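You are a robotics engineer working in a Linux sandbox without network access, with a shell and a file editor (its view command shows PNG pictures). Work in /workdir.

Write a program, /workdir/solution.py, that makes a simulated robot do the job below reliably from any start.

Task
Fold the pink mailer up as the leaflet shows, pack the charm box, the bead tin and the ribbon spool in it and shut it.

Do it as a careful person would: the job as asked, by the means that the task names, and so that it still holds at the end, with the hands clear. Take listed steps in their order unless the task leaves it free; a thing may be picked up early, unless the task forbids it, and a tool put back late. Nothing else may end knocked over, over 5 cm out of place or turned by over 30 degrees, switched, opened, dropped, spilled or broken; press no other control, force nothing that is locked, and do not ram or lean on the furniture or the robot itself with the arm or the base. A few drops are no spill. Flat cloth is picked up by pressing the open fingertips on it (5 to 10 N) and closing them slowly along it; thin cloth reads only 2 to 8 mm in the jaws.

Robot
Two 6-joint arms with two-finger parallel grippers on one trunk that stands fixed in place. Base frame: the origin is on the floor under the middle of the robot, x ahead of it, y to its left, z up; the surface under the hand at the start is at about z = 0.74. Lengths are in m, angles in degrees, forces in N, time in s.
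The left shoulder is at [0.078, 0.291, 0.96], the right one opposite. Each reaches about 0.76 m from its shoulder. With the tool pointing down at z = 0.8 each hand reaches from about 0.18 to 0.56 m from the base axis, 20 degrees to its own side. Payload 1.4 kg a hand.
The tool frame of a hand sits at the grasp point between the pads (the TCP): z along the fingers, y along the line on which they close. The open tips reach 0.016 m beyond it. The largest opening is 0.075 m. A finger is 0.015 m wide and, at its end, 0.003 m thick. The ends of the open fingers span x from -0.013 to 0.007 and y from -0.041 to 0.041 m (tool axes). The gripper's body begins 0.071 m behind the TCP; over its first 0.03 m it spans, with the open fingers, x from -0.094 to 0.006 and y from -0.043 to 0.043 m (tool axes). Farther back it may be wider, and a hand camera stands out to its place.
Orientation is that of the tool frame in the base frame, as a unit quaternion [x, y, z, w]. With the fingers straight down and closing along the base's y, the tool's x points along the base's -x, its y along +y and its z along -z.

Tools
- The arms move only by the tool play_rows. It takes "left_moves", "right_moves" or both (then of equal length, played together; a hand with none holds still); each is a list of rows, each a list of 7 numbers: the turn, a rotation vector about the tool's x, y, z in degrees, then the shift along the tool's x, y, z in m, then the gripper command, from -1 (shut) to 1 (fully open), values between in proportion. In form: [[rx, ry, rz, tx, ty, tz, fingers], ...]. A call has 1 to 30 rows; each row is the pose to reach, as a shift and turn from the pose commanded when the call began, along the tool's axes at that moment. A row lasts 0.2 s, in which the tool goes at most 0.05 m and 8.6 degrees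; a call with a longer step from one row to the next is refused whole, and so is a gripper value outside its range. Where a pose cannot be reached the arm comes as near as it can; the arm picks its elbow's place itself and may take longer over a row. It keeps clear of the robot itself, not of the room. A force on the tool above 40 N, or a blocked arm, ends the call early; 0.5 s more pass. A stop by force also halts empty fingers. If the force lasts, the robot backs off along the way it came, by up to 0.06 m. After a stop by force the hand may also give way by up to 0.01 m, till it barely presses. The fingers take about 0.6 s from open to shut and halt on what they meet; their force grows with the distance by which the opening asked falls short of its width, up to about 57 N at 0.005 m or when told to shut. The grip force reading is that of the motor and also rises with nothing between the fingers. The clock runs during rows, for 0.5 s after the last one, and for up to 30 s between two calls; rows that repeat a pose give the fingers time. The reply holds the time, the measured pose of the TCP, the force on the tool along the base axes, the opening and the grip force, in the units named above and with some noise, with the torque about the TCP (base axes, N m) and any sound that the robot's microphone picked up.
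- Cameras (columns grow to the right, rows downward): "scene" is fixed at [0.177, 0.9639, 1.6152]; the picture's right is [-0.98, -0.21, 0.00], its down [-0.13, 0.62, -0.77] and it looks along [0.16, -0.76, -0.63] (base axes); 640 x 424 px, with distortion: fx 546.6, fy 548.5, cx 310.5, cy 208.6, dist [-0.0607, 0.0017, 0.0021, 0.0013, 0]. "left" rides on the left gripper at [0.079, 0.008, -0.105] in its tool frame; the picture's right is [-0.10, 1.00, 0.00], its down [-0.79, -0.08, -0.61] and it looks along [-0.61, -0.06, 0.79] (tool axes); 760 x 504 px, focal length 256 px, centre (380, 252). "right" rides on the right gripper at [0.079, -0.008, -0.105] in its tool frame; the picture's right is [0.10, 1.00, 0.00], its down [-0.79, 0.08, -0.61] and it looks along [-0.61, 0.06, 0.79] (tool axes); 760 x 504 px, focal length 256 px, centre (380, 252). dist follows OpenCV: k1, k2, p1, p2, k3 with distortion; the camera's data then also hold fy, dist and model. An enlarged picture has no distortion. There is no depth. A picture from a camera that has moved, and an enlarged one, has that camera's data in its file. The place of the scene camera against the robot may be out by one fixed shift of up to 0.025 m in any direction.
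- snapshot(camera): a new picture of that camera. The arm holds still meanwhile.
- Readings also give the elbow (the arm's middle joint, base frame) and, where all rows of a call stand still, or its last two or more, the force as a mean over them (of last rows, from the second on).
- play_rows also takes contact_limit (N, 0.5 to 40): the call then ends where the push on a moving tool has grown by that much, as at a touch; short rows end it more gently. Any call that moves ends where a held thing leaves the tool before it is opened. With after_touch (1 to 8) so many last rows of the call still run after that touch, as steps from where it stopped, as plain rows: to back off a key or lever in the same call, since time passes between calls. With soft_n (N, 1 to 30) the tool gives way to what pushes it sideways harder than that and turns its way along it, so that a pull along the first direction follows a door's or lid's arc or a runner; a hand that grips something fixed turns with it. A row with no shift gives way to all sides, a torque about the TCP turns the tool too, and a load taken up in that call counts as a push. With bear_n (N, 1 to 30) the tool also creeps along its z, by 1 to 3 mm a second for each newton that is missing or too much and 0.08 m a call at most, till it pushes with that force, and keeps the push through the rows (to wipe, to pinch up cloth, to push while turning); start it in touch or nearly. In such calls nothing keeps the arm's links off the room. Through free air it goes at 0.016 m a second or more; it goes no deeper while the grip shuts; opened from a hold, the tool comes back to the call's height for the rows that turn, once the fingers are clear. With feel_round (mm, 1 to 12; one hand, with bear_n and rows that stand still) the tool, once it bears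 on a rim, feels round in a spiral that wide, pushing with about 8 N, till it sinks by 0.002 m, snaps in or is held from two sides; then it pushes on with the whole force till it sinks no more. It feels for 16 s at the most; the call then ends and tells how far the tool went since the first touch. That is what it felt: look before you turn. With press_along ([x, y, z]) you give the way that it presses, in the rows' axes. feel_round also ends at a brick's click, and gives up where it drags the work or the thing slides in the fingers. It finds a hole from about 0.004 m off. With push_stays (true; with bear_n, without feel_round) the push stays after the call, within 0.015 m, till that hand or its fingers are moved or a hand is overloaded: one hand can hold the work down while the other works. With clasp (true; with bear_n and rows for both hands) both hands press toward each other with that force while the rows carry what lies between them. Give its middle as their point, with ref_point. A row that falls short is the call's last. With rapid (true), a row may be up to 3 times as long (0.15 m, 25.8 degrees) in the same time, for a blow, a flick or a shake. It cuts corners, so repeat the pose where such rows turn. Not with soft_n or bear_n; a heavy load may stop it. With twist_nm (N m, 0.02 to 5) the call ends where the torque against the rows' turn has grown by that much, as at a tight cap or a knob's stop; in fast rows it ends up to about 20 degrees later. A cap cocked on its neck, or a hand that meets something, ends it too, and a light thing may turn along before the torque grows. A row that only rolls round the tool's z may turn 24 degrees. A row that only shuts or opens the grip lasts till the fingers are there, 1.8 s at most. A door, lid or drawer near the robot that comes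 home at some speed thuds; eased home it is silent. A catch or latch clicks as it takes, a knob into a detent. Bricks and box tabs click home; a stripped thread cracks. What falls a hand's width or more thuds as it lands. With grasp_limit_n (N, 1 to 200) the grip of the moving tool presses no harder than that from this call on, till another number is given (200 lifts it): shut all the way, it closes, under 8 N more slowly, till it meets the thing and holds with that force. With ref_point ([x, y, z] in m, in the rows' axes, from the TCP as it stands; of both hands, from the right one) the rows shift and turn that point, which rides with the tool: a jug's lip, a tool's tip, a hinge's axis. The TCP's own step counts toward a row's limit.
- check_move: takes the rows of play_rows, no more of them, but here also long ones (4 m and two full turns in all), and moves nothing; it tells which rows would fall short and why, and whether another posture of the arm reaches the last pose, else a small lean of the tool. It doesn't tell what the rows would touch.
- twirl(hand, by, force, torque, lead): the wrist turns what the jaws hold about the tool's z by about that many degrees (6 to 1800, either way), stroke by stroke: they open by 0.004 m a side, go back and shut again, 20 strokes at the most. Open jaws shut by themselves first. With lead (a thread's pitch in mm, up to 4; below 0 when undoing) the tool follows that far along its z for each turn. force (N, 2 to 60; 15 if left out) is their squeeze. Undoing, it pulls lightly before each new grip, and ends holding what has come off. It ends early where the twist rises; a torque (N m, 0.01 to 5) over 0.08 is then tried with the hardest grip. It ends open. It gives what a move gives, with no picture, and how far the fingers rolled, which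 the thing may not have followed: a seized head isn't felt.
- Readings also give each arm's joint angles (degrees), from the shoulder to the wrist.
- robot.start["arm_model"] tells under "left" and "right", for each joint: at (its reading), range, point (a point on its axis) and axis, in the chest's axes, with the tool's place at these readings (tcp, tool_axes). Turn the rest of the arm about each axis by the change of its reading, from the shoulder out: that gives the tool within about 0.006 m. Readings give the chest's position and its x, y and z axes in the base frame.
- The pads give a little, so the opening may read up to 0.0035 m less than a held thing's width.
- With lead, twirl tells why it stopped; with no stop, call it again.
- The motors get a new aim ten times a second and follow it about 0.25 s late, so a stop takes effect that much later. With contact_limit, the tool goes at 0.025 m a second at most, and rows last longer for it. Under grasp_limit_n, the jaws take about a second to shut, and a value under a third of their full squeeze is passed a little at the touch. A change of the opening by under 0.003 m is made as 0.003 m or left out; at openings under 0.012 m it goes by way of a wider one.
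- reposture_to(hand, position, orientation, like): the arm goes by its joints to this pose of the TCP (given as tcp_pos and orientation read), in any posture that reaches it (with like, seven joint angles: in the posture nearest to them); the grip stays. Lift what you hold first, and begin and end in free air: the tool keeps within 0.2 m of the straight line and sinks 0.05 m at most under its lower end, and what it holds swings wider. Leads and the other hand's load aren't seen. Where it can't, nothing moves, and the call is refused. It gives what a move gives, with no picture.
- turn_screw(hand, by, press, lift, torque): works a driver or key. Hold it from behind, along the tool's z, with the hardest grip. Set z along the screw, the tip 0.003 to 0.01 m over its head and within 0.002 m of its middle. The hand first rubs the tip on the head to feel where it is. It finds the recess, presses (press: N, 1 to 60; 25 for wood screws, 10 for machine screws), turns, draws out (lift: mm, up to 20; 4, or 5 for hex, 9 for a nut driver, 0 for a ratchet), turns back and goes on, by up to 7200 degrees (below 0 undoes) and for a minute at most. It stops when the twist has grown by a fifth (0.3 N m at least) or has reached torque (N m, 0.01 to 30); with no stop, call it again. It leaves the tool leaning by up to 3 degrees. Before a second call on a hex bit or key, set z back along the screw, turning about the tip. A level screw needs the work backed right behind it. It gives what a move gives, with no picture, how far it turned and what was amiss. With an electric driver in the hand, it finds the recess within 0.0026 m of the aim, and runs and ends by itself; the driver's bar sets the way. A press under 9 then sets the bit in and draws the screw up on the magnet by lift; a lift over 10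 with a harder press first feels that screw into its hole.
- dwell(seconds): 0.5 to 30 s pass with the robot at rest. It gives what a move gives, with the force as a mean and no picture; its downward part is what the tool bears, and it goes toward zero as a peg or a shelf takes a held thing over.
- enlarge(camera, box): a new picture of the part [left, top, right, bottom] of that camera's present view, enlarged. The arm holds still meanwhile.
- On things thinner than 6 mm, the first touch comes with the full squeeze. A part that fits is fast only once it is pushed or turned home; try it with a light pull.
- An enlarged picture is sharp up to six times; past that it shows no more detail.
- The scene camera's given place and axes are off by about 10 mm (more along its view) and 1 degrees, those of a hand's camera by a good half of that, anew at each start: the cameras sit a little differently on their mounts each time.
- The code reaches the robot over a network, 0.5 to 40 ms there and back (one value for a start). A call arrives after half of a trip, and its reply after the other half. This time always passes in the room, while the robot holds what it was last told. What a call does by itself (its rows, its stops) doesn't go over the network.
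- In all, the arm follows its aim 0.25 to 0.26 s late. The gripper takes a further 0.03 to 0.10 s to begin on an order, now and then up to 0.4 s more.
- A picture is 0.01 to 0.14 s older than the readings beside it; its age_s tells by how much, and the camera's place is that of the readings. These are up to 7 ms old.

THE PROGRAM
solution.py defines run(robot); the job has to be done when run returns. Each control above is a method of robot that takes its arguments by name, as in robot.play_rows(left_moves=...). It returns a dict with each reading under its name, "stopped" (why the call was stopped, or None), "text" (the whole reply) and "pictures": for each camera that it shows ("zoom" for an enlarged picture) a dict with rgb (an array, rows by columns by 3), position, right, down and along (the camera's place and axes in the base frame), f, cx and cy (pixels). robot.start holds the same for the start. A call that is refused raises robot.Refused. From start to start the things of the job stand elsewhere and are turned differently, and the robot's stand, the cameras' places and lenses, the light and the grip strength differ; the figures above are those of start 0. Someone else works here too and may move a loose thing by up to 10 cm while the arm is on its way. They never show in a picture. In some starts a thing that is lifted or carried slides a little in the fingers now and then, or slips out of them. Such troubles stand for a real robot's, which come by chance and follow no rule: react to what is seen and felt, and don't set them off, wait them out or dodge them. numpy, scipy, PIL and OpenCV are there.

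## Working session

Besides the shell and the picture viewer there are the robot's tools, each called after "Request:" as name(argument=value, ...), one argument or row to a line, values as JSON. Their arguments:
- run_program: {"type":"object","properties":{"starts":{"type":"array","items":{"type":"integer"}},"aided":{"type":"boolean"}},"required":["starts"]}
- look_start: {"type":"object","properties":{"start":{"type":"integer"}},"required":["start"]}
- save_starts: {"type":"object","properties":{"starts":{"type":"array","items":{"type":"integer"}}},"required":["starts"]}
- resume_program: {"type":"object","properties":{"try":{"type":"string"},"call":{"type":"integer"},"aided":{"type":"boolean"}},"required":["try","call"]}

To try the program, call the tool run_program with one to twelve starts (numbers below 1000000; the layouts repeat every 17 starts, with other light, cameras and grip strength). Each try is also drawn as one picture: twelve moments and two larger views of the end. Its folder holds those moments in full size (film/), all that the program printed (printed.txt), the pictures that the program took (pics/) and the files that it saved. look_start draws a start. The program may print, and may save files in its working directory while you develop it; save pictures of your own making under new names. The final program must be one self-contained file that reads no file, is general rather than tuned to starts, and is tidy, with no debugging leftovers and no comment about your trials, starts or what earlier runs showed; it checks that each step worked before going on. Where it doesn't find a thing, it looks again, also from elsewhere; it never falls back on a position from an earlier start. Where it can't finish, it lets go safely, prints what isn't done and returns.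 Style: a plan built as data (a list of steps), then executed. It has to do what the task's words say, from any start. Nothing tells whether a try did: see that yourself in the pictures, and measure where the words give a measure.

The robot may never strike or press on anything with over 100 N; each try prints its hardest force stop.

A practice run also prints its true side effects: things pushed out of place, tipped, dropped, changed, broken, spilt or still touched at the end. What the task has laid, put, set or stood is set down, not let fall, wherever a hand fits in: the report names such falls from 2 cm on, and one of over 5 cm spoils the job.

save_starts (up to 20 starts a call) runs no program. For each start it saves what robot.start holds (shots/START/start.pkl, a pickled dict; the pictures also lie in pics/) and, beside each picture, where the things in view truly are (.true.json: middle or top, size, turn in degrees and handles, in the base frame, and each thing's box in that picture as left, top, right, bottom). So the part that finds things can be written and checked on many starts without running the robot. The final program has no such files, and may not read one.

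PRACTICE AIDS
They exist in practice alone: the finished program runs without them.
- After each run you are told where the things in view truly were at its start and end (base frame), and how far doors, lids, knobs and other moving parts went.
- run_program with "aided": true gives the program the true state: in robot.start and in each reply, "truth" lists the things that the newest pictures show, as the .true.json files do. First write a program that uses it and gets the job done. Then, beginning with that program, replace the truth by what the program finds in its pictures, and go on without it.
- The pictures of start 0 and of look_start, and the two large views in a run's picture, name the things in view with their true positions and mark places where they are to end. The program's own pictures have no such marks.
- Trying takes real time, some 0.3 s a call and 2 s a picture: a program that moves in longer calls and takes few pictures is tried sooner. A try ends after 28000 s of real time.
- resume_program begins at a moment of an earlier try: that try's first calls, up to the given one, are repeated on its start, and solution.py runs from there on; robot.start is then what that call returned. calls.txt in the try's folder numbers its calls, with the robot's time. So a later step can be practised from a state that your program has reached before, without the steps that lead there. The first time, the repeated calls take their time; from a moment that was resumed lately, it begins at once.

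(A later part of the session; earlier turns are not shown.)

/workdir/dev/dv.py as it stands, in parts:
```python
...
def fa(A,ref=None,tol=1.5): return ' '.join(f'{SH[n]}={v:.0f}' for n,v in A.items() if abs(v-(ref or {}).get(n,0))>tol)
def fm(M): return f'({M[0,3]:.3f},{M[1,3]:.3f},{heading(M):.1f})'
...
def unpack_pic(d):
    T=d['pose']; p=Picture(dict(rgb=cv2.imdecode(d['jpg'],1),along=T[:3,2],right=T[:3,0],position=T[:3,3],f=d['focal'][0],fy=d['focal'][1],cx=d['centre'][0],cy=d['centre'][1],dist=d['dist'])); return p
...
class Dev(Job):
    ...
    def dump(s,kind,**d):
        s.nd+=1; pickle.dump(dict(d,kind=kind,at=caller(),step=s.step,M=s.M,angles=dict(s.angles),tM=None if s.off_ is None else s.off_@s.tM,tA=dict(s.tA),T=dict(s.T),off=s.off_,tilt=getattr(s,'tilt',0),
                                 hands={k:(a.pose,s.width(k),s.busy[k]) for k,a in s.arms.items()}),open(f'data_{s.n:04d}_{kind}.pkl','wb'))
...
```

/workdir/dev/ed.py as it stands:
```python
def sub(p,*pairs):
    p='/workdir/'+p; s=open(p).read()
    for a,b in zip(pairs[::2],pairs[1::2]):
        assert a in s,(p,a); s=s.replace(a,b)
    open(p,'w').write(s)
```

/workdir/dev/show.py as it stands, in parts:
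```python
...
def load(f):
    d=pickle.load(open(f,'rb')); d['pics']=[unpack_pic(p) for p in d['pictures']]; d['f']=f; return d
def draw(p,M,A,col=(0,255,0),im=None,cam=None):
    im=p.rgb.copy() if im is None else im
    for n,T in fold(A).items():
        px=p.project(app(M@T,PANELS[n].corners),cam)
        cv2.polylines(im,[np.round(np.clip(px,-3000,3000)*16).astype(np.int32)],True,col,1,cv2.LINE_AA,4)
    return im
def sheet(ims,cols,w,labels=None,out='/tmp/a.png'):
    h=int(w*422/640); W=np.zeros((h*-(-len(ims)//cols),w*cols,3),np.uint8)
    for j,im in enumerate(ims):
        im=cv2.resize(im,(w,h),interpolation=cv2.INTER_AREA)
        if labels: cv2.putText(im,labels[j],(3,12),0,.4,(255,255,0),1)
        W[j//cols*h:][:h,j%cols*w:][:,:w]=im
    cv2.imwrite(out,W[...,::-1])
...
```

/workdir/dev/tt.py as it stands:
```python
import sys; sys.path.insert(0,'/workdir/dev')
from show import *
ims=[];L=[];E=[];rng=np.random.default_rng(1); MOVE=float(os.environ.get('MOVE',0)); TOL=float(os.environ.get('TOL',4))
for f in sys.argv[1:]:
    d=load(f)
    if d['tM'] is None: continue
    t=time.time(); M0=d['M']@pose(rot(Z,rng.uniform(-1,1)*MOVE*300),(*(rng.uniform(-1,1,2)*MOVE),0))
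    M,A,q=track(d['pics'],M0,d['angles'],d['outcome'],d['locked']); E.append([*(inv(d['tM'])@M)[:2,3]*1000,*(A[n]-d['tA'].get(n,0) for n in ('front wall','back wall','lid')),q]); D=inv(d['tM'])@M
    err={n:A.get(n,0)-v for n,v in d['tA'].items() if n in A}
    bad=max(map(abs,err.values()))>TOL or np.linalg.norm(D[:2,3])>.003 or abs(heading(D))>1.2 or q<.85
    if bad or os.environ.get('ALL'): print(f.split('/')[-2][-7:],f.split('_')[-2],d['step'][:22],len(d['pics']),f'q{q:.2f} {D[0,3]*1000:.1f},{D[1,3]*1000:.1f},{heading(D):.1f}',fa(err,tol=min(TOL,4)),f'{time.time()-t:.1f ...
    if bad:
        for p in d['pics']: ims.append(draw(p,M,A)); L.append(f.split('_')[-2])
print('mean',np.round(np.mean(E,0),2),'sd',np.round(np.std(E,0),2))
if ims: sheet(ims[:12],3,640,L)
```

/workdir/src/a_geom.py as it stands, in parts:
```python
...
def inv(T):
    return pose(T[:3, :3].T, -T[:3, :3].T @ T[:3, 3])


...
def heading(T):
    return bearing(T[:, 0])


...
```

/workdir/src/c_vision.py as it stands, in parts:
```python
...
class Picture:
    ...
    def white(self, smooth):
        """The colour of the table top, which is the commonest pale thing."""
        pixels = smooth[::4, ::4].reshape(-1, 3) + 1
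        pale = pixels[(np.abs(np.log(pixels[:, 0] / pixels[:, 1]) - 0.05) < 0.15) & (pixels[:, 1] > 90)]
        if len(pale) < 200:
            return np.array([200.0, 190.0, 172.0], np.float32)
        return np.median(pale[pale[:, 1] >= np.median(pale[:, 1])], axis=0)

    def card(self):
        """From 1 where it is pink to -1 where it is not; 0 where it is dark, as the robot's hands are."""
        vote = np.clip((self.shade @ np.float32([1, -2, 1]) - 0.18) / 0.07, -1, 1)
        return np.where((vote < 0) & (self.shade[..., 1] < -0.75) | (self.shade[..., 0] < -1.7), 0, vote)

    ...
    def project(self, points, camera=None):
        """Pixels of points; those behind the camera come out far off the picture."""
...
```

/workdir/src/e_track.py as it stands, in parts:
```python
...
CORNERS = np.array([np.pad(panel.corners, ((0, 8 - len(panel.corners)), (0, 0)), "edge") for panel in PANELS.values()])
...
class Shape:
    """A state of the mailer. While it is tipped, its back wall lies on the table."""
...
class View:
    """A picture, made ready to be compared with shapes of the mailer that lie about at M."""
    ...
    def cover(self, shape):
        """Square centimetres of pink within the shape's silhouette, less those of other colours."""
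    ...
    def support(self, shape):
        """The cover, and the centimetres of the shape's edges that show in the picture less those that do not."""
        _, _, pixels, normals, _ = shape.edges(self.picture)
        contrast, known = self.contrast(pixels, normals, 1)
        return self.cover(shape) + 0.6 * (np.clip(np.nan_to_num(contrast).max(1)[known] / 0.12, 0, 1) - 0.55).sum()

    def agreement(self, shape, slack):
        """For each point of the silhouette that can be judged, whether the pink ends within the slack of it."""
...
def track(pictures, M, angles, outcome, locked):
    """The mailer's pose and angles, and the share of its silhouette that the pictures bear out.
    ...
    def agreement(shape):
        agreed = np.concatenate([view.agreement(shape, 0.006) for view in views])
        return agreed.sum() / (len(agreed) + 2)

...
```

```bash
cd /workdir; cat dev/dv.py; cat dev/show.py; cat src/c_vision.py; cat src/f_items.py
```

```text
import sys,glob,pickle,os,traceback,time,gzip
for _f in sorted(glob.glob('/workdir/src/*.py')): exec(compile(open(_f).read(),_f,'exec'),globals())
np.set_printoptions(suppress=True,linewidth=200,formatter={'float':lambda x:f'{x:g}','int':str})
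ABB={'FW':'front wall','BW':'back wall','LID':'lid','TF':'tuck flap','TIP':'tipped'}
for _s in SIDES:
    for _n in ('front ear','back ear','outer wall','wall top','inner wall','lid wing'): ABB[(_s[0]+''.join(w[0] for w in _n.split())).upper()]=_s+' '+_n
SH={v:k for k,v in ABB.items()}
def ang(**k): return {ABB[a]:v for a,v in k.items()}
def fa(A,ref=None,tol=1.5): return ' '.join(f'{SH[n]}={v:.0f}' for n,v in A.items() if abs(v-(ref or {}).get(n,0))>tol)
def fm(M): return f'({M[0,3]:.3f},{M[1,3]:.3f},{heading(M):.1f})'
def caller():
    st=[t for t in traceback.extract_stack() if '/src/' in t.filename and os.path.basename(t.filename)[0] in 'hijz' and t.name!='work_through']
    return f'{st[-1].name}:{st[-1].lineno}' if st else 'see'
def pack_pic(p): return dict(jpg=cv2.imencode('.png',p.rgb)[1],pose=p.pose,focal=p.focal,centre=p.centre,dist=p.distortion)
def unpack_pic(d):
    T=d['pose']; p=Picture(dict(rgb=cv2.imdecode(d['jpg'],1),along=T[:3,2],right=T[:3,0],position=T[:3,3],f=d['focal'][0],fy=d['focal'][1],cx=d['centre'][0],cy=d['centre'][1],dist=d['dist'])); return p
def true_tray(T):
    return on_table(*T['bead tin']['centre'][:2],bearing(np.subtract(T['charm box']['centre'],T['ribbon spool']['centre'])))
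class Dev(Job):
    """logs; with truthful, uses the truth in place of the vision"""
    n=0; off_=None; tM=None; nd=0; stop_at=None
    def __init__(s,robot):
        s.tA={}; s.shown={}; s.T={}; Job.__init__(s,robot)
    def __getstate__(s):
        d=dict(s.__dict__); d.pop('robot'); d['reply']={k:v for k,v in d['reply'].items() if k!='pictures'}; return d
    def call(s,name,**kw):
        r=Job.call(s,name,**kw); s.n+=1
        if 'truth' in r: s.take_truth(r['truth'])
        if name=='play_rows':
            for l in r['text'].split('\n'):
                if not l.startswith(('clock','left_','right_','chest','stops so','left joints','right joints')): print('    !',s.n,l[:160])
        return r
    def take_truth(s,truth):
        T={t['name']:t for t in truth}; s.T.update(T); s.fresh=T
        s.tA.update({n[12:]:t['now'] for n,t in T.items() if 'now' in t and n.startswith('pink mailer ')})
        if 'pink mailer' in T:
            m=T['pink mailer']; s.tilt=m['tilt']; s.tA['tipped']=m['tilt'] if m['tilt']>2 and s.tA.get('front wall',0)<50 else 0
        P=fold(s.tA); N=[n for n in('front wall','back wall','left outer wall','right outer wall','left front ear','right front ear','left back ear','right back ear') if 'pink mailer '+n in T]
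        k=[n for n in N if 'wall' in n]
        if len(k)>1: N=k
        if len(N)<2: return
        A=np.array([P[n][:2,3] for n in N]); B=np.array([T['pink mailer '+n]['pivot'][:2] for n in N]); a=A-A.mean(0); c=B-B.mean(0)
        yaw=np.degrees(np.arctan2((a[:,0]*c[:,1]-a[:,1]*c[:,0]).sum(),(a*c).sum()))
        s.tM=on_table(*(B.mean(0)-rot(Z,yaw)[:2,:2]@A.mean(0)),yaw)
    def move(s,paths,*a,**k):
        try: Job.move(s,paths,*a,**k)
        finally:
            if s.M is not None and caller()!='see':
                I=inv(s.M); o=f'{s.n:3d} {caller():16s}'
                for side in paths:
                    if len(paths)>1 and s.holder and s.holder[0]==side: continue
                    arm=s.arms[side]; p=app(I@arm.pose,TIP)*1000; e=app(I@arm.aim,TIP)*1000-p
                    o+=f' {side[0]}{np.round(p).astype(int)} e{np.round(e).astype(int)} f{np.round(I[:3,:3]@arm.felt(),1)} w{s.width(side)*1000:.1f}'
                if s.off_ is not None:
                    D=I@s.off_@s.tM; o+=f' |{D[0,3]*1000:.0f},{D[1,3]*1000:.0f},{heading(D):.0f} t{s.tilt} '+fa(s.tA,s.shown)
                    s.shown.update({n:v for n,v in s.tA.items() if abs(v-s.shown.get(n,0))>1.5})
                if caller().startswith(('latch','roll_side','stroke','press_top','catch')) or os.environ.get('TAB'):
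                    k=list(paths)[0]; A=s.tA; t=app(fold(A)[k+' inner wall'],(.064,0,0))*1000
                    o=o.split(' t'+str(s.tilt))[0]+f' t{s.tilt} |'+' '.join(f'{A.get(n,0):.1f}' for n in (k+' outer wall',k+' wall top',k+' inner wall','back wall','front wall'))+f' tab {abs(t[1]):.1f},{t[2]:.1f}'
                print(o)
    def dump(s,kind,**d):
        s.nd+=1; pickle.dump(dict(d,kind=kind,at=caller(),step=s.step,M=s.M,angles=dict(s.angles),tM=None if s.off_ is None else s.off_@s.tM,tA=dict(s.tA),T=dict(s.T),off=s.off_,tilt=getattr(s,'tilt',0),
                                 hands={k:(a.pose,s.width(k),s.busy[k]) for k,a in s.arms.items()}),open(f'data_{s.n:04d}_{kind}.pkl','wb'))
    def estimate(s,pictures,outcome):
        if s.off_ is None and s.tM is not None: s.off_=s.M@inv(s.tM); print('calibrated',fm(s.M),'true',fm(s.tM))
        s.dump('box',pictures=[pack_pic(p) for p in pictures],outcome=outcome,locked=s.locked())
        t=time.process_time(); Job.estimate(s,pictures,outcome); o=f'  seen {fm(s.M)} {fa({n:v for n,v in s.angles.items() if n not in s.locked()},tol=4)} q{LAST["track"][2]:.2f} {time.process_time()-t:.0f}s'
        if s.tM is not None:
            D=inv(s.off_@s.tM)@s.M; o+=f' ERR {D[0,3]*1000:.1f},{D[1,3]*1000:.1f},{heading(D):.1f} '+fa({n:s.angle(n)-v for n,v in s.tA.items()},tol=4.5)
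        print(o)
    def spot(s,p,name,around,reach):
        J=Job.spot(s,p,name,around,reach); t=s.T.get(name); o=f'   {name} q{LAST["match_item"][1]:.2f} '+(fm(J) if J is not None else 'NONE')+f' {np.round(s.stowed[name][:2]*1000) if name in s.stowed else ""}'
        if t and s.off_ is not None:
            I=app(s.off_,np.array(t['centre'])-.0085*Z); o+=f' true tilt {t["tilt"]} inbox {np.round(app(inv(s.off_@s.tM),I)*1000)}'+(f' err {np.round((J[:3,3]-I)*1000)}' if J is not None else '')
        if J is None: s.dump('item',pictures=[pack_pic(p)],name=name)
        print(o); return J
    def perform(s,step):
        s.step=step.what
        if s.stop_at and s.stop_at in step.what: raise SystemExit
        s.top=LAST['top']; pickle.dump(s,open(f'state_{s.n:04d}.pkl','wb'))
        print(f"== {step.what} #{s.tries[step.what]+1} call {s.n} t={s.reply.get('clock',0):.0f}")
        if step.what in s.hooks: s.hooks[step.what](s)
        Job.perform(s,step)
        if 'tray' in step.what and 'find' in step.what and s.tray is not None: print('tray',fm(s.tray),' '.join(k+fm(s.station(k)) for k in STATIONS))
LAST={}; Dev.hooks={}
def _watch(name,show=None):
    f=globals()[name]
    def g(*a,**k):
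        r=LAST[name]=f(*a,**k)
        if show: print('  ',name,show(r,*a))
        return r
    globals()[name]=g
for _n in ('track','match_item','least_squares'): _watch(_n)
if not os.environ.get('QUIET') and not sys.argv[0].endswith(('tt.py','ti.py','dry.py')):
    _watch('find_blank',lambda r,*a:f'{fm(r[0])} {r[1]:.2f}'); _watch('find_tray',lambda r,*a:f'{fm(r[0])} {r[1]:.2f}'); _watch('calibrate',lambda r,rig,*a:f'{fm(r)} misfit {np.sqrt(np.mean(LAST["least_squares"].fun**2)):.2f} n{len(LAST["least_squares"].fun)}')
_due=due
def due(job,step):
    if sys._getframe(1).f_code.co_name=='work_through': LAST['top']=[p.what for p in PLAN].index(step.what)
    return _due(job,step)
def dev(resume=None,stop_at=None,first=None,hooks={}):
    def run(robot):
        out=sys.stdout; sys.stdout=open('log.txt','w',buffering=1); Dev.hooks=hooks
        try:
            if resume:
                s=pickle.load(open(glob.glob(f'/workdir/runs/{resume[0]}*/state_{resume[1]:04d}.pkl')[0],'rb')); s.robot=robot; s.__dict__.setdefault('rolled',set(s.latched))
            else: s=Dev(robot); s.top=0
            s.stop_at=stop_at
            if first: first(s)
            work_through(s,PLAN[s.top:])
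        except SystemExit: pass
        except Exception as e:
            print('CRASH',repr(e)[:300],[(os.path.basename(t.filename),t.lineno) for t in traceback.extract_tb(e.__traceback__)][1:])
        sys.stdout=out; print(open('log.txt').read().split('\n')[-2][:200])
    return run
def patch(s):
    if len(s.latched)==2:
        s.angles['lid']+=s.angles['back wall']-90; s.angles.update(dict.fromkeys(END_WALLS,90))
import sys; sys.path.insert(0,'/workdir/dev')
from dv import *
def load(f):
    d=pickle.load(open(f,'rb')); d['pics']=[unpack_pic(p) for p in d['pictures']]; d['f']=f; return d
def draw(p,M,A,col=(0,255,0),im=None,cam=None):
    im=p.rgb.copy() if im is None else im
    for n,T in fold(A).items():
        px=p.project(app(M@T,PANELS[n].corners),cam)
        cv2.polylines(im,[np.round(np.clip(px,-3000,3000)*16).astype(np.int32)],True,col,1,cv2.LINE_AA,4)
    return im
def sheet(ims,cols,w,labels=None,out='/tmp/a.png'):
    h=int(w*422/640); W=np.zeros((h*-(-len(ims)//cols),w*cols,3),np.uint8)
    for j,im in enumerate(ims):
        im=cv2.resize(im,(w,h),interpolation=cv2.INTER_AREA)
        if labels: cv2.putText(im,labels[j],(3,12),0,.4,(255,255,0),1)
        W[j//cols*h:][:h,j%cols*w:][:,:w]=im
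    cv2.imwrite(out,W[...,::-1])
if __name__=='__main__':
    ims=[];L=[]
    for f in sys.argv[4:]:
        d=load(f)
        for p in d['pics']:
            ims.append(draw(p,d['tM'],d['tA']) if sys.argv[3]=='t' else p.rgb); L.append(f.split('_')[-2]+' '+d['step'][:28])
    sheet(ims,int(sys.argv[1]),int(sys.argv[2]),L)
# ---------------------------------------------------------------- pictures

class Picture:
    def __init__(self, data):
        self.rgb = np.asarray(data["rgb"])
        self.pose = pose(frame(data["along"], data["right"]), data["position"])
        self.focal = np.array([data["f"], data.get("fy", data["f"])])
        self.centre = np.array([data["cx"], data["cy"]])
        self.distortion = data.get("dist")
        smooth = cv2.GaussianBlur(self.rgb.astype(np.float32), (0, 0), 0.7)
        self.light = smooth.mean(2)
        self.colour = smooth / self.white(smooth)
        self.shade = np.log(self.colour + 0.02)
        self.pinkness = self.colour @ np.float32([1, -2, 1])

    def white(self, smooth):
        """The colour of the table top, which is the commonest pale thing."""
        pixels = smooth[::4, ::4].reshape(-1, 3) + 1
        pale = pixels[(np.abs(np.log(pixels[:, 0] / pixels[:, 1]) - 0.05) < 0.15) & (pixels[:, 1] > 90)]
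        if len(pale) < 200:
            return np.array([200.0, 190.0, 172.0], np.float32)
        return np.median(pale[pale[:, 1] >= np.median(pale[:, 1])], axis=0)

    def card(self):
        """From 1 where it is pink to -1 where it is not; 0 where it is dark, as the robot's hands are."""
        vote = np.clip((self.shade @ np.float32([1, -2, 1]) - 0.18) / 0.07, -1, 1)
        return np.where((vote < 0) & (self.shade[..., 1] < -0.75) | (self.shade[..., 0] < -1.7), 0, vote)

    def pale(self):
        red, green, blue = np.moveaxis(self.shade, 2, 0)
        return (np.abs(red - green) < 0.12) & (np.abs(blue - green) < 0.2) & (green > -0.6)

    def project(self, points, camera=None):
        """Pixels of points; those behind the camera come out far off the picture."""
        local = app(inv(self.pose if camera is None else camera), points)
        x, y = np.moveaxis(local[..., :2] / np.maximum(local[..., 2:], 1e-4), -1, 0)
        if self.distortion is not None:
            k1, k2, p1, p2, k3 = self.distortion
            r = np.minimum(x * x + y * y, 1.0)
            scale = 1 + r * (k1 + r * (k2 + r * k3))
            x, y = x * scale + 2 * p1 * x * y + p2 * (r + 2 * x * x), y * scale + 2 * p2 * x * y + p1 * (r + 2 * y * y)
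        return self.centre + self.focal * np.stack([x, y], -1)

    def points(self, pixels, depth, aside=0.0):
        """The points at this depth behind pixels of a picture without distortion, shifted aside along its axes."""
        return app(self.pose, np.c_[(pixels - self.centre) / self.focal * depth + aside, depth])

    def from_above(self, image, T, xs, ys):
        """The image spread over the grid xs, ys of the plane z = 0 of the pose T; zero outside the view."""
        grid = np.stack([*np.meshgrid(xs, ys), np.zeros((len(ys), len(xs)))], -1)
        pixels = np.clip(self.project(app(T, grid)), -50, 5000).astype(np.float32)
        return cv2.remap(image.astype(np.float32), pixels, None, cv2.INTER_LINEAR)


def find_fingertips(pictures):
    """Directions to both fingertips in the camera's axes, from enlarged pictures with different backgrounds."""
    light = np.max([p.light / np.percentile(p.light, 70) for p in pictures], axis=0)
    dark = light < (np.percentile(light, 5) + np.percentile(light, 50)) / 2
    count, labels, stats, _ = cv2.connectedComponentsWithStats(dark.astype(np.uint8))
    fingers = sorted(range(1, count), key=lambda i: -stats[i, cv2.CC_STAT_AREA])[:2]
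    if len(fingers) < 2 or min(stats[fingers, cv2.CC_STAT_AREA]) < 1500:
        raise Trouble("a hand's camera does not show its fingertips")
    focal, centre, tips = pictures[0].focal, pictures[0].centre, []
    for finger in fingers:
        rows, columns = np.nonzero(labels == finger)
        tip = np.array([columns[rows < rows.min() + 0.006 * focal[0]].mean(), rows.min()])
        tips.append((tip - centre) / focal)
    return np.array(sorted(tips, key=lambda tip: tip[0]))


def edge_marks(corners, spacing=0.004):
    """Points along the sides of a closed outline, and the direction of the side at each."""
    points, directions = [], []
    for a, b in zip(corners, np.roll(corners, -1, axis=0)):
        length = np.linalg.norm(b - a)
        if length >= 0.005:
            count = max(1, int((length - 0.003) / spacing))
            along = 0.0015 + (np.arange(count) + 0.5) / count * (length - 0.003)
            points += [a + (b - a) * t / length for t in along]
            directions += [(b - a) / length] * count
    return np.array(points), np.array(directions)


def across_edges(picture, points, directions, outward, camera=None):
    """The pixels of edge points, and the outward normal of the edge at each."""
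    pixels = picture.project(points, camera)
    tangent = picture.project(points + 1e-4 * directions, camera) - pixels
    normals = tangent[:, ::-1] * (-1, 1) / (np.linalg.norm(tangent, axis=1, keepdims=True) + 1e-12)
    out = picture.project(points + 1e-4 * outward, camera) - pixels
    return pixels, normals * np.sign((out * normals).sum(1, keepdims=True))


def profiles(image, pixels, normals, offsets):
    """The image's values at these offsets along each normal; not a number outside the picture."""
    places = pixels[:, None] + normals[:, None] * offsets[:, None]
    return map_coordinates(image, np.moveaxis(places, -1, 0)[::-1], order=1, cval=np.nan)


def summit(rows):
    """For each row: the index of its highest value, between the samples, and that value."""
    rows = np.nan_to_num(rows, nan=-1.0)
    index, best = np.arange(len(rows)), rows[:, 1:-1].argmax(1) + 1
    before, peak, after = (rows[index, best + k] for k in (-1, 0, 1))
    return best + np.clip(0.5 * (before - after) / np.minimum(before - 2 * peak + after, -1e-6), -1, 1), peak


def pink_ends(picture, pixels, normals, reach):
    """Search along each normal for the end of the pink against something light: if it is found, and how far out."""
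    pinkness = profiles(picture.pinkness, pixels, normals, np.arange(-reach - 2, reach + 2.1, 0.5))
    index, drop = summit(pinkness[:, :-6] - pinkness[:, 6:])
    offsets = 0.5 * index - reach - 0.5
    behind = profiles(picture.colour[..., 1], pixels + normals * offsets[:, None], normals, np.array([4.0]))[:, 0]
    return (drop > 0.1) & (behind > 0.45), offsets


# ---------------------------------------------------------------- the tray and what is to be packed

TRAY_HALF, TRAY_FLOOR, ITEM_HEIGHT = np.array([0.145, 0.06]), 0.004, 0.017

# An item is gripped across its width. Its colour is told by its red and blue against its green, and by how much print
# it bears; it counts as found where a match scores at least so much.
Item = namedtuple("Item", "length width round hole least colour")
ITEMS = {"charm box": Item(0.044, 0.056, False, 0, 0.6,
                           lambda red, green, blue, print_: (red + blue > 0.09) & (blue > 0) & (print_ > 0.015)),
         "bead tin": Item(0.048, 0.048, True, 0, 0.75,
                          lambda red, green, blue, print_: (abs(red) < 0.2) & (blue > -0.1) & (green > -1)),
         "ribbon spool": Item(0.05, 0.05, True, 0.016, 0.7,
                              lambda red, green, blue, print_: red < -0.25)}


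def rectangle(half_x, half_y):
    return np.array([(-half_x, -half_y), (half_x, -half_y), (half_x, half_y), (-half_x, half_y)])


def beyond_tray(points):
    """How far these points, given in the tray's axes, lie outside its rim."""
    return np.linalg.norm(np.maximum(np.abs(points[..., :2]) - TRAY_HALF, 0), axis=-1)


def find_tray(pictures):
    """The tray is dark brown, on a pale table."""
    def vote(picture):
        red, green, blue = np.moveaxis(picture.shade, 2, 0)
        return ((green < -0.62) & (red > green + 0.07) & (red > blue + 0.08)) * 1.0 - picture.pale()

    return match_outline(pictures, vote, rectangle(*TRAY_HALF), range(-90, 90, 3))


def edge_field(image, least):
    """At each pixel the doubled direction of the edge there, as a vector of a length up to 1."""
    dx, dy = (np.atleast_3d(cv2.Sobel(np.float32(image), cv2.CV_32F, *order)) / 8 for order in ((1, 0), (0, 1)))
    strength = (dx * dx + dy * dy).sum(2, keepdims=True)
    return np.dstack([(dx * dx - dy * dy).sum(2), 2 * (dx * dy).sum(2)]) / (strength + least ** 2)


def item_pattern(item, yaw, cell):
    """What the edge field and the colour vote of the item's top look like, weighted so that a perfect match makes 1."""
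    grid = np.arange(-round(0.04 / cell), round(0.04 / cell) + 1) * cell
    x, y = np.tensordot(rot(Z, -yaw)[:2, :2], np.meshgrid(grid, grid), 1)
    if item.round:
        beyond = np.hypot(x, y) - item.width / 2
    else:
        beyond = np.maximum(abs(x) - item.length / 2, abs(y) - item.width / 2)
    rim, inside = np.exp(-(beyond / max(cell, 0.001)) ** 2), (beyond < -0.002) & (np.hypot(x, y) >= item.hole)
    edges = edge_field(beyond, 1e-6) * (rim / rim.sum())[..., None]
    return np.float32(np.dstack([0.6 * edges, 0.4 * inside / inside.sum()]))


def in_sight(picture, shape, T, steps):
    """Where on this grid in the plane z = 0 of the pose T the mailer does not stand in the camera's way."""
    grid = np.stack(np.meshgrid(steps[::4], steps[::4], [0]), -1)[:, :, 0]
    gaps = shape.first_hit(picture.pose[:3, 3], app(T, grid).reshape(-1, 3))[1].reshape(grid.shape[:2])
    return np.kron(gaps > 0, np.ones((4, 4)))[:len(steps), :len(steps)]


def match_item(picture, shape, item, around, reach, cell, yaws):
    """The pose, within reach of `around` and at its height, at which the item's top fits best, and how well."""
    steps = np.arange(-round((reach + 0.04) / cell), round((reach + 0.04) / cell) + 1) * cell
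    top = shifted(around, ITEM_HEIGHT * Z)
    shade = cv2.GaussianBlur(picture.from_above(picture.shade + 9, top, steps, steps), (0, 0), 0.0007 / cell) - 9
    green = shade[..., 1]
    print_ = cv2.GaussianBlur(abs(green - cv2.GaussianBlur(green, (0, 0), 0.002 / cell)), (0, 0), 0.004 / cell)
    vote = item.colour(shade[..., 0] - green, green, shade[..., 2] - green, print_) * 2.0 - 1
    shown = (green > -4) * in_sight(picture, shape, top, steps)
    field = (np.dstack([edge_field(shade, 25 * cell), vote]) * shown[..., None]).astype(np.float32)
    best, margin = (-1, None), round(0.04 / cell)
    for yaw in [0] if item.round else yaws:
        _, score, _, (i, j) = cv2.minMaxLoc(cv2.matchTemplate(field, item_pattern(item, yaw, cell), cv2.TM_CCORR))
        if score > best[0]:
            best = score, around @ pose(rot(Z, yaw), (steps[i + margin], steps[j + margin], 0))
    return best[::-1]


def find_item(picture, shape, name, around, reach):
    """The pose of the middle of the item's bottom, or None. The shape is that of the mailer."""
    place, _ = match_item(picture, shape, ITEMS[name], around, reach, 0.0015, range(-90, 90, 6))
    place, score = match_item(picture, shape, ITEMS[name], place, 0.004, 0.0005, range(-5, 6))
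    return place if score > ITEMS[name].least else None
```

```bash
cd /workdir; export OMP_NUM_THREADS=1; cat > /tmp/v.py <<'P'
import sys; sys.path.insert(0,'/workdir/dev')
from show import *
d=load('/workdir/runs/102_start123/data_0211_box.pkl')
M,A,q=track(d['pics'],d['M'],d['angles'],d['outcome'],d['locked'])
print(fm(d['M']),fa(d['angles']),d['outcome'],fm(d['tM']),fa(d['tA']))
ims=[]
for p in d['pics']: ims+= [draw(p,M,A),draw(p,d['tM'],d['tA'])]
sheet(ims,2,760)
views=[View(p,d['M']) for p in d['pics']]
for s in (Shape(M,A),Shape(d['tM'],d['tA'])):
    print([ (round(v.support(s),1),round(v.cover(s),1),round(v.agreement(s,.006).mean(),2)) for v in views])
P
python3 /tmp/v.py
```

```text
(0.375,-0.165,-65.0) BW=48 LFE=2 LBE=3 RFE=2 RBE=4 RLW=2 {'tipped': 0, 'back wall': 44, 'front wall': 85} (0.374,-0.167,-65.3) FW=86 RFE=-9 LFE=-9 BW=43
[(np.float64(865.2), np.float64(793.7), np.float64(0.96)), (np.float64(1003.7), np.float64(950.4), np.float64(0.8))]
[(np.float64(844.5), np.float64(782.1), np.float64(0.92)), (np.float64(991.7), np.float64(917.1), np.float64(0.81))]
```

View /tmp/a.png

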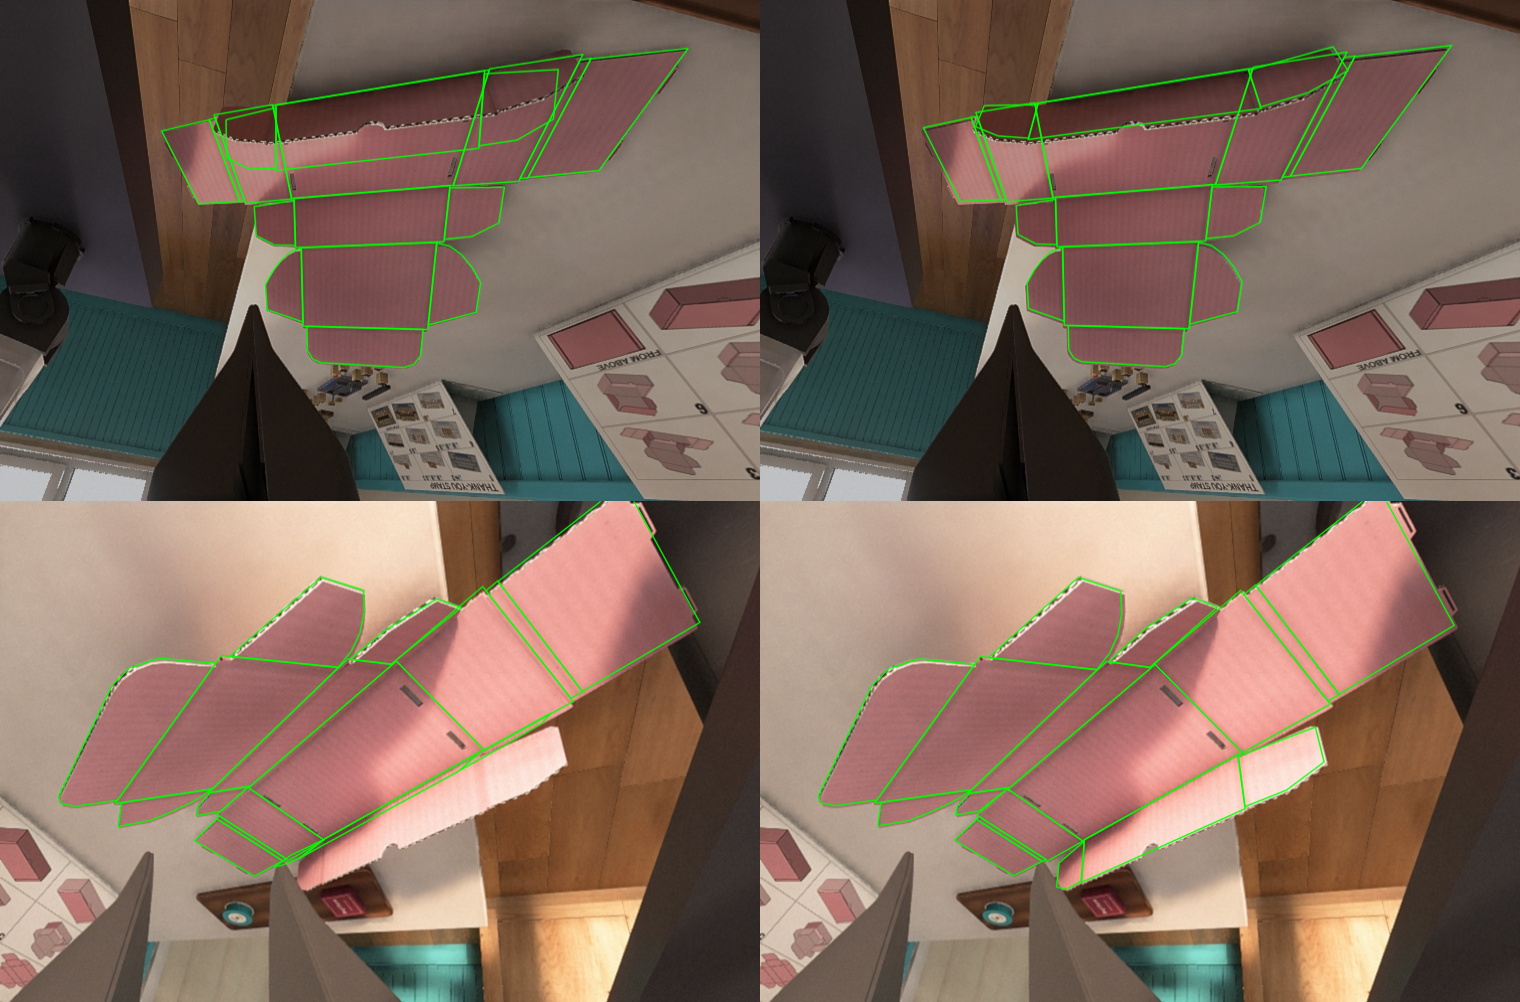

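```bash
cd /workdir; export OMP_NUM_THREADS=1; cat > /tmp/v.py <<'P'
import sys; sys.path.insert(0,'/workdir/dev')
from show import *
d=load('/workdir/runs/102_start123/data_0211_box.pkl')
p=d['pics'][1]
print(p.white(cv2.GaussianBlur(p.rgb.astype(np.float32),(0,0),.7)))
for n,(x,y) in dict(wall=(430,305),wall2=(520,255),wall3=(350,350),floorlit=(430,250),table=(400,40),table2=(250,30),shade=(300,230)).items(): print(n,p.rgb[y,x],np.round(p.shade[y,x],2),round(float(p.shade[y,x]@[1,-2,1]),2))
c=((p.card()+1)*127).astype(np.uint8)
sheet([p.rgb,np.dstack([c]*3)],2,760)
import glob
out=[]
for f in sorted(glob.glob('/workdir/runs/102_*/data_*_box.pkl'))+sorted(glob.glob('/workdir/runs/099_*/data_*_box.pkl')):
    dd=pickle.load(open(f,'rb'))
    for k,q in enumerate(dd['pictures']):
        rgb=cv2.imdecode(q['jpg'],1)
        out.append(((rgb[...,0]>=250).mean(),f,k))
out.sort(reverse=True)
print(len(out)); 
for o in out[:40]: print(round(o[0],3),o[1][14:],o[2])
pickle.dump(out,open('/tmp/clip.pkl','wb'))
P
python3 /tmp/v.py
```

```text
[223.402 197.265 171.551]
wall [251 204 192] [0.13 0.05 0.13] 0.16
wall2 [255 214 202] [0.14 0.09 0.17] 0.13
wall3 [250 182 169] [0.13 -0.06 0] 0.26
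floorlit [245 167 157] [0.11 -0.15 -0.07] 0.33
table [245 220 196] [0.11 0.13 0.15] 0.0
table2 [225 197 170] [0.03 0.02 0.02] 0.01
shade [170 106 105] [-0.25 -0.6 -0.47] 0.48
1346
0.58 102_start120/data_0960_box.pkl 0
0.576 102_start120/data_0130_box.pkl 0
0.425 102_start120/data_0207_box.pkl 0
0.393 099_start66/data_0968_box.pkl 0
0.365 102_start120/data_0977_box.pkl 0
0.326 102_start120/data_0618_box.pkl 0
0.32 102_start120/data_0176_box.pkl 0
0.315 102_start120/data_0105_box.pkl 0
0.295 102_start120/data_0315_box.pkl 0
0.279 102_start120/data_0820_box.pkl 0
0.264 102_start120/data_0233_box.pkl 0
0.241 102_start120/data_0878_box.pkl 0
0.238 102_start120/data_0145_box.pkl 0
0.221 099_start66/data_0130_box.pkl 0
0.215 102_start120/data_0749_box.pkl 0
0.18 102_start120/data_0115_box.pkl 0
0.18 102_start107/data_0161_box.pkl 1
0.172 102_start120/data_0444_box.pkl 0
0.169 102_start120/data_0421_box.pkl 0
0.161 102_start120/data_0296_box.pkl 0
0.158 102_start120/data_0409_box.pkl 0
0.153 102_start120/data_0797_box.pkl 0
0.147 102_start120/data_0362_box.pkl 0
0.142 099_start49/data_0332_box.pkl 0
0.139 099_start49/data_0780_box.pkl 0
0.138 102_start120/data_0737_box.pkl 0
0.138 102_start120/data_0641_box.pkl 0
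0.135 099_start66/data_0510_box.pkl 0
0.129 102_start120/data_0540_box.pkl 0
0.126 102_start120/data_0378_box.pkl 0
0.118 102_start107/data_0937_box.pkl 1
0.116 102_start120/data_0820_box.pkl 1
0.114 102_start120/data_0528_box.pkl 0
0.11 102_start120/data_0257_box.pkl 0
0.102 102_start120/data_0832_box.pkl 0
0.096 102_start107/data_0416_box.pkl 0
0.09 099_start56/data_0829_box.pkl 1
0.086 099_start49/data_0582_box.pkl 0
0.086 099_start66/data_0187_box.pkl 0
0.085 099_start49/data_0161_box.pkl 0
```

View /tmp/a.png

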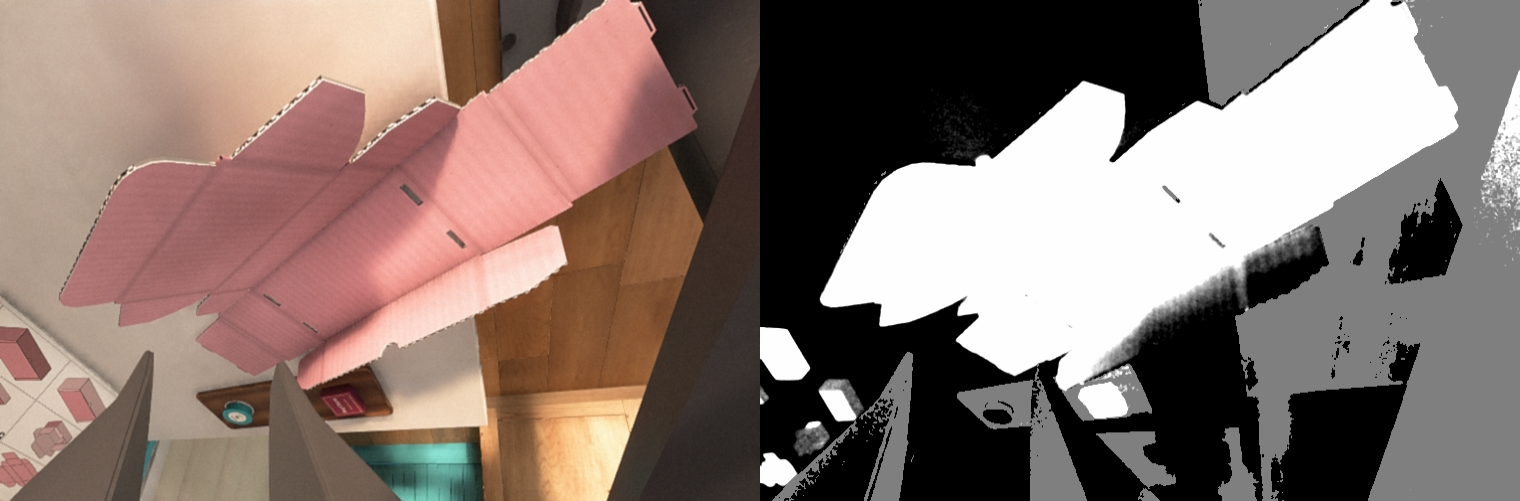

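```bash
cd /workdir; export OMP_NUM_THREADS=1; cat > /tmp/st.py <<'P'
import sys; sys.path.insert(0,'/workdir/dev')
from show import *
out=pickle.load(open('/tmp/clip.pkl','rb'))
rng=np.random.default_rng(0)
sel=out[:150]+[out[i] for i in rng.choice(np.arange(150,len(out)),200,replace=False)]
IN=[];OUT=[]
for _,f,k in sel:
    d=pickle.load(open(f,'rb'))
    if d['tM'] is None or len(d['pictures'])<2: continue
    p=unpack_pic(d['pictures'][k]); sh=Shape(d['tM'],d['tA'])
    corners=p.project(CORNERS@sh.poses[:,:3,:3].transpose(0,2,1)+sh.poses[:,None,:3,3])
    m=np.zeros(p.light.shape,np.uint8)
    for poly in np.round(np.clip(corners,-4000,4000)).astype(np.int32): cv2.fillConvexPoly(m,poly,1)
    i=cv2.erode(m,np.ones((13,13)))>0; o=(cv2.dilate(m,np.ones((81,81)))>0)&(cv2.dilate(m,np.ones((17,17)))==0)
    sm=cv2.GaussianBlur(p.rgb.astype(np.float32),(0,0),.7)
    F=np.dstack([sm,p.shade@np.float32([1,-2,1]),p.shade[...,1],np.broadcast_to(p.white(sm)[1],m.shape)])
    IN.append(F[i][::7]); OUT.append(F[o][::7])
IN=np.vstack(IN);OUT=np.vstack(OUT); np.savez('/tmp/st.npz',IN=IN,OUT=OUT)
for nm,col,bins in (('green',1,np.arange(100,256,10)),('red',0,np.arange(150,260,8))):
  print(nm)
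  for a,b in zip(bins,bins[1:]):
    i=IN[(IN[:,col]>=a)&(IN[:,col]<b)][:,3]; o=OUT[(OUT[:,col]>=a)&(OUT[:,col]<b)][:,3]
    print(a,len(i),np.round(np.percentile(i,[2,10,25,50,90]),2) if len(i) else '',' | ',len(o),np.round(np.percentile(o,[10,50,90,98,99.5]),2) if len(o) else '')
P
python3 /tmp/st.py
```

```text
green
100 238642 [0.22 0.35 0.37 0.39 0.44]  |  51301 [-0.52 0 0.19 0.42 0.44]
110 351041 [0.31 0.35 0.37 0.38 0.42]  |  65476 [-0.5 0 0.08 0.4 0.42]
120 320847 [0.31 0.35 0.36 0.38 0.41]  |  91890 [-0.05 0.01 0.05 0.32 0.41]
130 266357 [0.29 0.35 0.36 0.37 0.4]  |  127413 [-0.03 0.01 0.05 0.12 0.4]
140 172032 [0.2 0.35 0.36 0.37 0.4]  |  167955 [-0.02 0.01 0.04 0.09 0.18]
150 153319 [0.18 0.34 0.35 0.37 0.4]  |  211885 [-0.02 0.01 0.04 0.07 0.14]
160 140968 [0.16 0.34 0.35 0.37 0.4]  |  190131 [-0.01 0.01 0.04 0.08 0.15]
170 81238 [0.07 0.33 0.35 0.37 0.4]  |  165480 [-0.02 0 0.04 0.08 0.16]
180 35068 [0.02 0.11 0.3 0.34 0.37]  |  118472 [-0.02 0 0.04 0.08 0.13]
190 17404 [0.01 0.04 0.23 0.3 0.34]  |  103670 [-0.02 -0 0.04 0.08 0.1]
200 7548 [0.01 0.07 0.18 0.21 0.29]  |  85138 [-0.02 -0 0.03 0.06 0.09]
210 1713 [-0.02 0.01 0.05 0.09 0.17]  |  69070 [-0.02 -0 0.03 0.05 0.08]
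220 1124 [-0.03 0 0.02 0.04 0.09]  |  47771 [-0.01 0 0.03 0.05 0.07]
230 1362 [-0.04 -0.03 -0.01 0.01 0.06]  |  25061 [-0.01 0.01 0.03 0.05 0.06]
240 1686 [-0.07 -0.05 -0.04 -0.02 0.04]  |  17757 [-0.03 -0.01 0.02 0.03 0.04]
red
150 149697 [0.25 0.35 0.37 0.38 0.44]  |  116885 [-0.02 0.01 0.05 0.4 0.43]
158 187049 [0.31 0.35 0.37 0.38 0.43]  |  148168 [-0.02 0.01 0.04 0.17 0.42]
166 207530 [0.32 0.35 0.37 0.38 0.42]  |  153907 [-0.01 0.01 0.04 0.09 0.4]
174 194657 [0.32 0.35 0.37 0.38 0.42]  |  144934 [-0.01 0.01 0.04 0.1 0.4]
182 178034 [0.32 0.35 0.37 0.38 0.42]  |  129268 [-0.02 0 0.04 0.09 0.41]
190 157445 [0.31 0.35 0.36 0.38 0.41]  |  114468 [-0.02 0 0.03 0.08 0.39]
198 131997 [0.11 0.35 0.36 0.37 0.4]  |  89972 [-0.02 0 0.04 0.1 0.4]
206 105088 [0.06 0.34 0.36 0.37 0.4]  |  78285 [-0.02 0 0.04 0.1 0.38]
214 86622 [0.09 0.34 0.35 0.36 0.4]  |  74786 [-0.03 0 0.05 0.1 0.38]
222 80858 [0.28 0.34 0.35 0.36 0.4]  |  62400 [-0.02 -0 0.05 0.1 0.19]
230 79319 [0.32 0.34 0.36 0.37 0.41]  |  58635 [-0.02 -0 0.04 0.07 0.17]
238 76096 [0.29 0.34 0.36 0.37 0.41]  |  41805 [-0.01 0 0.03 0.07 0.15]
246 76446 [0.04 0.3 0.34 0.36 0.41]  |  44272 [-0.02 0.01 0.04 0.08 0.12]
```

```bash
cd /workdir; export OMP_NUM_THREADS=1; cat > dev/tb.py <<'P'
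# batch tracker test: tb.py out.pkl part parts files...
import sys; sys.argv[0]='tt.py'; sys.path.insert(0,'/workdir/dev')
from show import *
out,part,parts=sys.argv[1],int(sys.argv[2]),int(sys.argv[3]); R={}
for f in sys.argv[4:][part::parts]:
    d=load(f)
    if d['tM'] is None: continue
    M,A,q=track(d['pics'],d['M'],d['angles'],d['outcome'],d['locked']); D=inv(d['tM'])@M
    R[f]=dict(step=d['step'],q=q,pos=(D[0,3]*1000,D[1,3]*1000,heading(D)),err={n:A.get(n,0)-v for n,v in d['tA'].items() if n in A},n=len(d['pics']))
pickle.dump(R,open(out,'wb'))
P
(python3 dev/tb.py /tmp/old0.pkl 0 2 runs/102_*/data_*_box.pkl runs/099_*/data_*_box.pkl & python3 dev/tb.py /tmp/old1.pkl 1 2 runs/102_*/data_*_box.pkl runs/099_*/data_*_box.pkl & wait); ls -la /tmp/old?.pkl
```

```text
-rw-r--r-- 1 agent agent 311746 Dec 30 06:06 /tmp/old0.pkl
-rw-r--r-- 1 agent agent 311744 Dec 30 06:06 /tmp/old1.pkl
```

```bash
cd /workdir; export OMP_NUM_THREADS=1; python3 - <<'P'
import sys; sys.path.insert(0,'dev')
from ed import sub
sub('src/c_vision.py','''        """From 1 where it is pink to -1 where it is not; 0 where it is dark, as the robot's hands are."""
        vote = np.clip((self.shade @ np.float32([1, -2, 1]) - 0.18) / 0.07, -1, 1)
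''','''        """From 1 where it is pink to -1 where it is not; 0 where it is dark, as the robot's hands are.
        Glare washes the pink out, so less of it is asked for there."""
        least = np.interp(self.rgb[..., 1], (185, 218), (0.18, 0.075))
        vote = np.clip(2.6 * (self.shade @ np.float32([1, -2, 1]) / least - 1), -1, 1)
''')
P
cat > dev/tc.py <<'P'
import sys,pickle,glob,numpy as np
sys.argv.insert(0,'tt.py'); sys.path.insert(0,'/workdir/dev')
from dv import fa
def L(p): 
    R={}
    for f in glob.glob(f'/tmp/{p}?.pkl'): R.update(pickle.load(open(f,'rb')))
    return R
A,B=L(sys.argv[2]),L(sys.argv[3]); TOL=float(sys.argv[4])
def worst(r): return max(max(map(abs,r['err'].values())),3*np.hypot(*r['pos'][:2]),4*abs(r['pos'][2]))
def s(r): return f"q{r['q']:.2f} {r['pos'][0]:.1f},{r['pos'][1]:.1f},{r['pos'][2]:.1f} {fa(r['err'],tol=6)}"
for R in (A,B): print(len(R),'q',np.round(np.percentile([r['q'] for r in R.values()],[1,5,50]),2),'worst',np.round(np.percentile([worst(r) for r in R.values()],[50,90,97,99]),1))
for f in sorted(A):
    if max(worst(A[f]),worst(B[f]))>TOL or min(A[f]['q'],B[f]['q'])<.77: print(f[5:-8].replace('_start','_').replace('/data',''),A[f]['step'][:20],A[f]['n'],s(A[f]),' -> ',s(B[f]))
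P
(python3 dev/tb.py /tmp/new0.pkl 0 2 runs/102_*/data_*_box.pkl runs/099_*/data_*_box.pkl & python3 dev/tb.py /tmp/new1.pkl 1 2 runs/102_*/data_*_box.pkl runs/099_*/data_*_box.pkl & wait); python3 dev/tc.py old new 16
```

```text
836 q [0.83 0.88 0.96] worst [6.2 11.3 13.9 17.6]
836 q [0.83 0.88 0.96] worst [6.2 11.3 13.9 20.2]
099_38_0211 fold the front wall  2 q0.97 -0.0,-2.0,0.1 RFE=8 LFE=7  ->  q0.93 0.1,-2.0,0.1 FW=-23 RFE=11 LFE=10
099_54_0908 tuck the flap in 2 q0.99 -2.0,2.1,0.4 LIW=14 LWT=-13 TF=21  ->  q0.99 -2.0,2.1,0.4 LIW=14 LWT=-13 TF=21
099_55_0211 fold the front wall  2 q0.92 2.7,-2.4,0.2 FW=-25 RFE=12 LFE=10  ->  q0.92 2.7,-2.4,0.2 FW=-25 RFE=12 LFE=10
099_55_0812 fold the lid's wings 1 q0.95 0.5,-6.3,0.1 TF=-7  ->  q0.95 0.5,-6.3,0.1 TF=-7
099_56_0211 fold the front wall  2 q0.94 0.1,-2.5,-0.0 RFE=8 LFE=12  ->  q0.91 -0.2,-2.6,-0.0 FW=-28 RFE=10 LFE=12
102_113_0933 tuck the flap in 2 q0.99 -0.7,1.3,0.2 LWT=-13 LIW=14 LID=29 TF=-39  ->  q0.99 -0.7,1.3,0.2 LWT=-13 LIW=14 LID=29 TF=-39
102_123_0211 fold the front wall  2 q0.88 1.2,-2.2,0.2 FW=38 RFE=9 LFE=13  ->  q0.95 0.8,-1.8,0.0 RFE=6 LFE=10
102_123_0215 fold the back wall u 2 q0.86 1.2,-2.1,-0.0 FW=39 RFE=8 LFE=14  ->  q0.86 1.2,-2.1,-0.0 FW=39 RFE=8 LFE=14
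102_123_0219 fold the back wall u 2 q0.87 1.1,-1.8,-0.1 FW=39 RFE=7 LFE=14  ->  q0.87 1.1,-1.8,-0.1 FW=39 RFE=7 LFE=14
102_123_0223 fold the back wall u 2 q0.88 1.3,-2.2,-0.1 FW=39 RFE=7 LFE=14  ->  q0.87 1.3,-2.2,-0.1 FW=39 RFE=7 LFE=14
102_123_0227 fold the back wall u 2 q0.86 1.1,-1.7,0.0 FW=39 RFE=7 LFE=13  ->  q0.86 1.1,-1.7,0.0 FW=39 RFE=7 LFE=13
```

```bash
cd /workdir; export OMP_NUM_THREADS=1; cat > /tmp/v.py <<'P'
import sys; sys.path.insert(0,'/workdir/dev')
from show import *
ims=[]
for r in ('099_start38','099_start55','099_start56'):
    d=load(f'/workdir/runs/{r}/data_0211_box.pkl')
    M,A,q=track(d['pics'],d['M'],d['angles'],d['outcome'],d['locked'])
    print(fm(d['M']),fa(d['angles']),d['outcome'],fm(d['tM']),fa(d['tA']),'|',fa(A))
    p,p2=d['pics']; c=((p2.card()+1)*127).astype(np.uint8)
    ims+= [draw(p,M,A),draw(p2,M,A),np.dstack([c]*3)]
    views=[View(p,d['M']) for p in d['pics']]
    for s in (Shape(M,A),Shape(d['tM'],d['tA']),Shape(M,d['tA'])):
        print([ (round(float(v.support(s)),1),round(float(v.cover(s)),1),round(float(v.agreement(s,.006).mean()),2)) for v in views])
sheet(ims,3,560)
P
python3 /tmp/v.py
```

```text
(0.375,-0.165,-65.0) FW=4 BW=47 LFE=2 LBE=3 RFE=2 RBE=5 ROW=3 RLW=2 {'tipped': 0, 'back wall': 44, 'front wall': 85} (0.373,-0.168,-65.4) FW=85 RFE=-9 LFE=-9 BW=44 | FW=62 BW=44 LBE=2 LOW=2 RFE=2 RBE=3 ROW=2
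[(860.7, 772.3, 0.99), (1115.4, 1053.2, 0.84)]
[(830.1, 764.2, 0.97), (1108.5, 1052.1, 0.9)]
[(839.9, 767.3, 0.98), (1100.3, 1048.7, 0.94)]
(0.375,-0.165,-65.0) FW=7 BW=47 LFE=2 LBE=3 LIW=2 RFE=4 RBE=5 ROW=5 RWT=-3 RIW=-3 RLW=2 {'tipped': 0, 'back wall': 44, 'front wall': 85} (0.372,-0.170,-65.1) FW=86 RFE=-10 LFE=-10 BW=45 | FW=61 BW=46 LBE=2 LOW=2 RFE=3 RBE=5 ROW=2 RWT=-3 RIW=-2 RLW=2
[(860.9, 766.7, 0.98), (1062.1, 1029.0, 0.83)]
[(766.4, 743.4, 0.89), (1093.5, 1042.8, 0.9)]
[(841.1, 761.0, 0.98), (1006.4, 1004.2, 0.9)]
(0.375,-0.120,-65.0) BW=50 LFE=2 RFE=2 {'tipped': 0, 'back wall': 44, 'front wall': 85} (0.374,-0.123,-65.4) FW=86 RFE=-11 LFE=-11 BW=45 | FW=58 BW=46 LFE=2 RBE=2
[(863.1, 774.7, 1.0), (1077.7, 1012.6, 0.81)]
[(861.9, 771.7, 1.0), (1074.5, 1014.0, 0.88)]
[(869.8, 775.0, 1.0), (1094.8, 1021.1, 0.9)]
```

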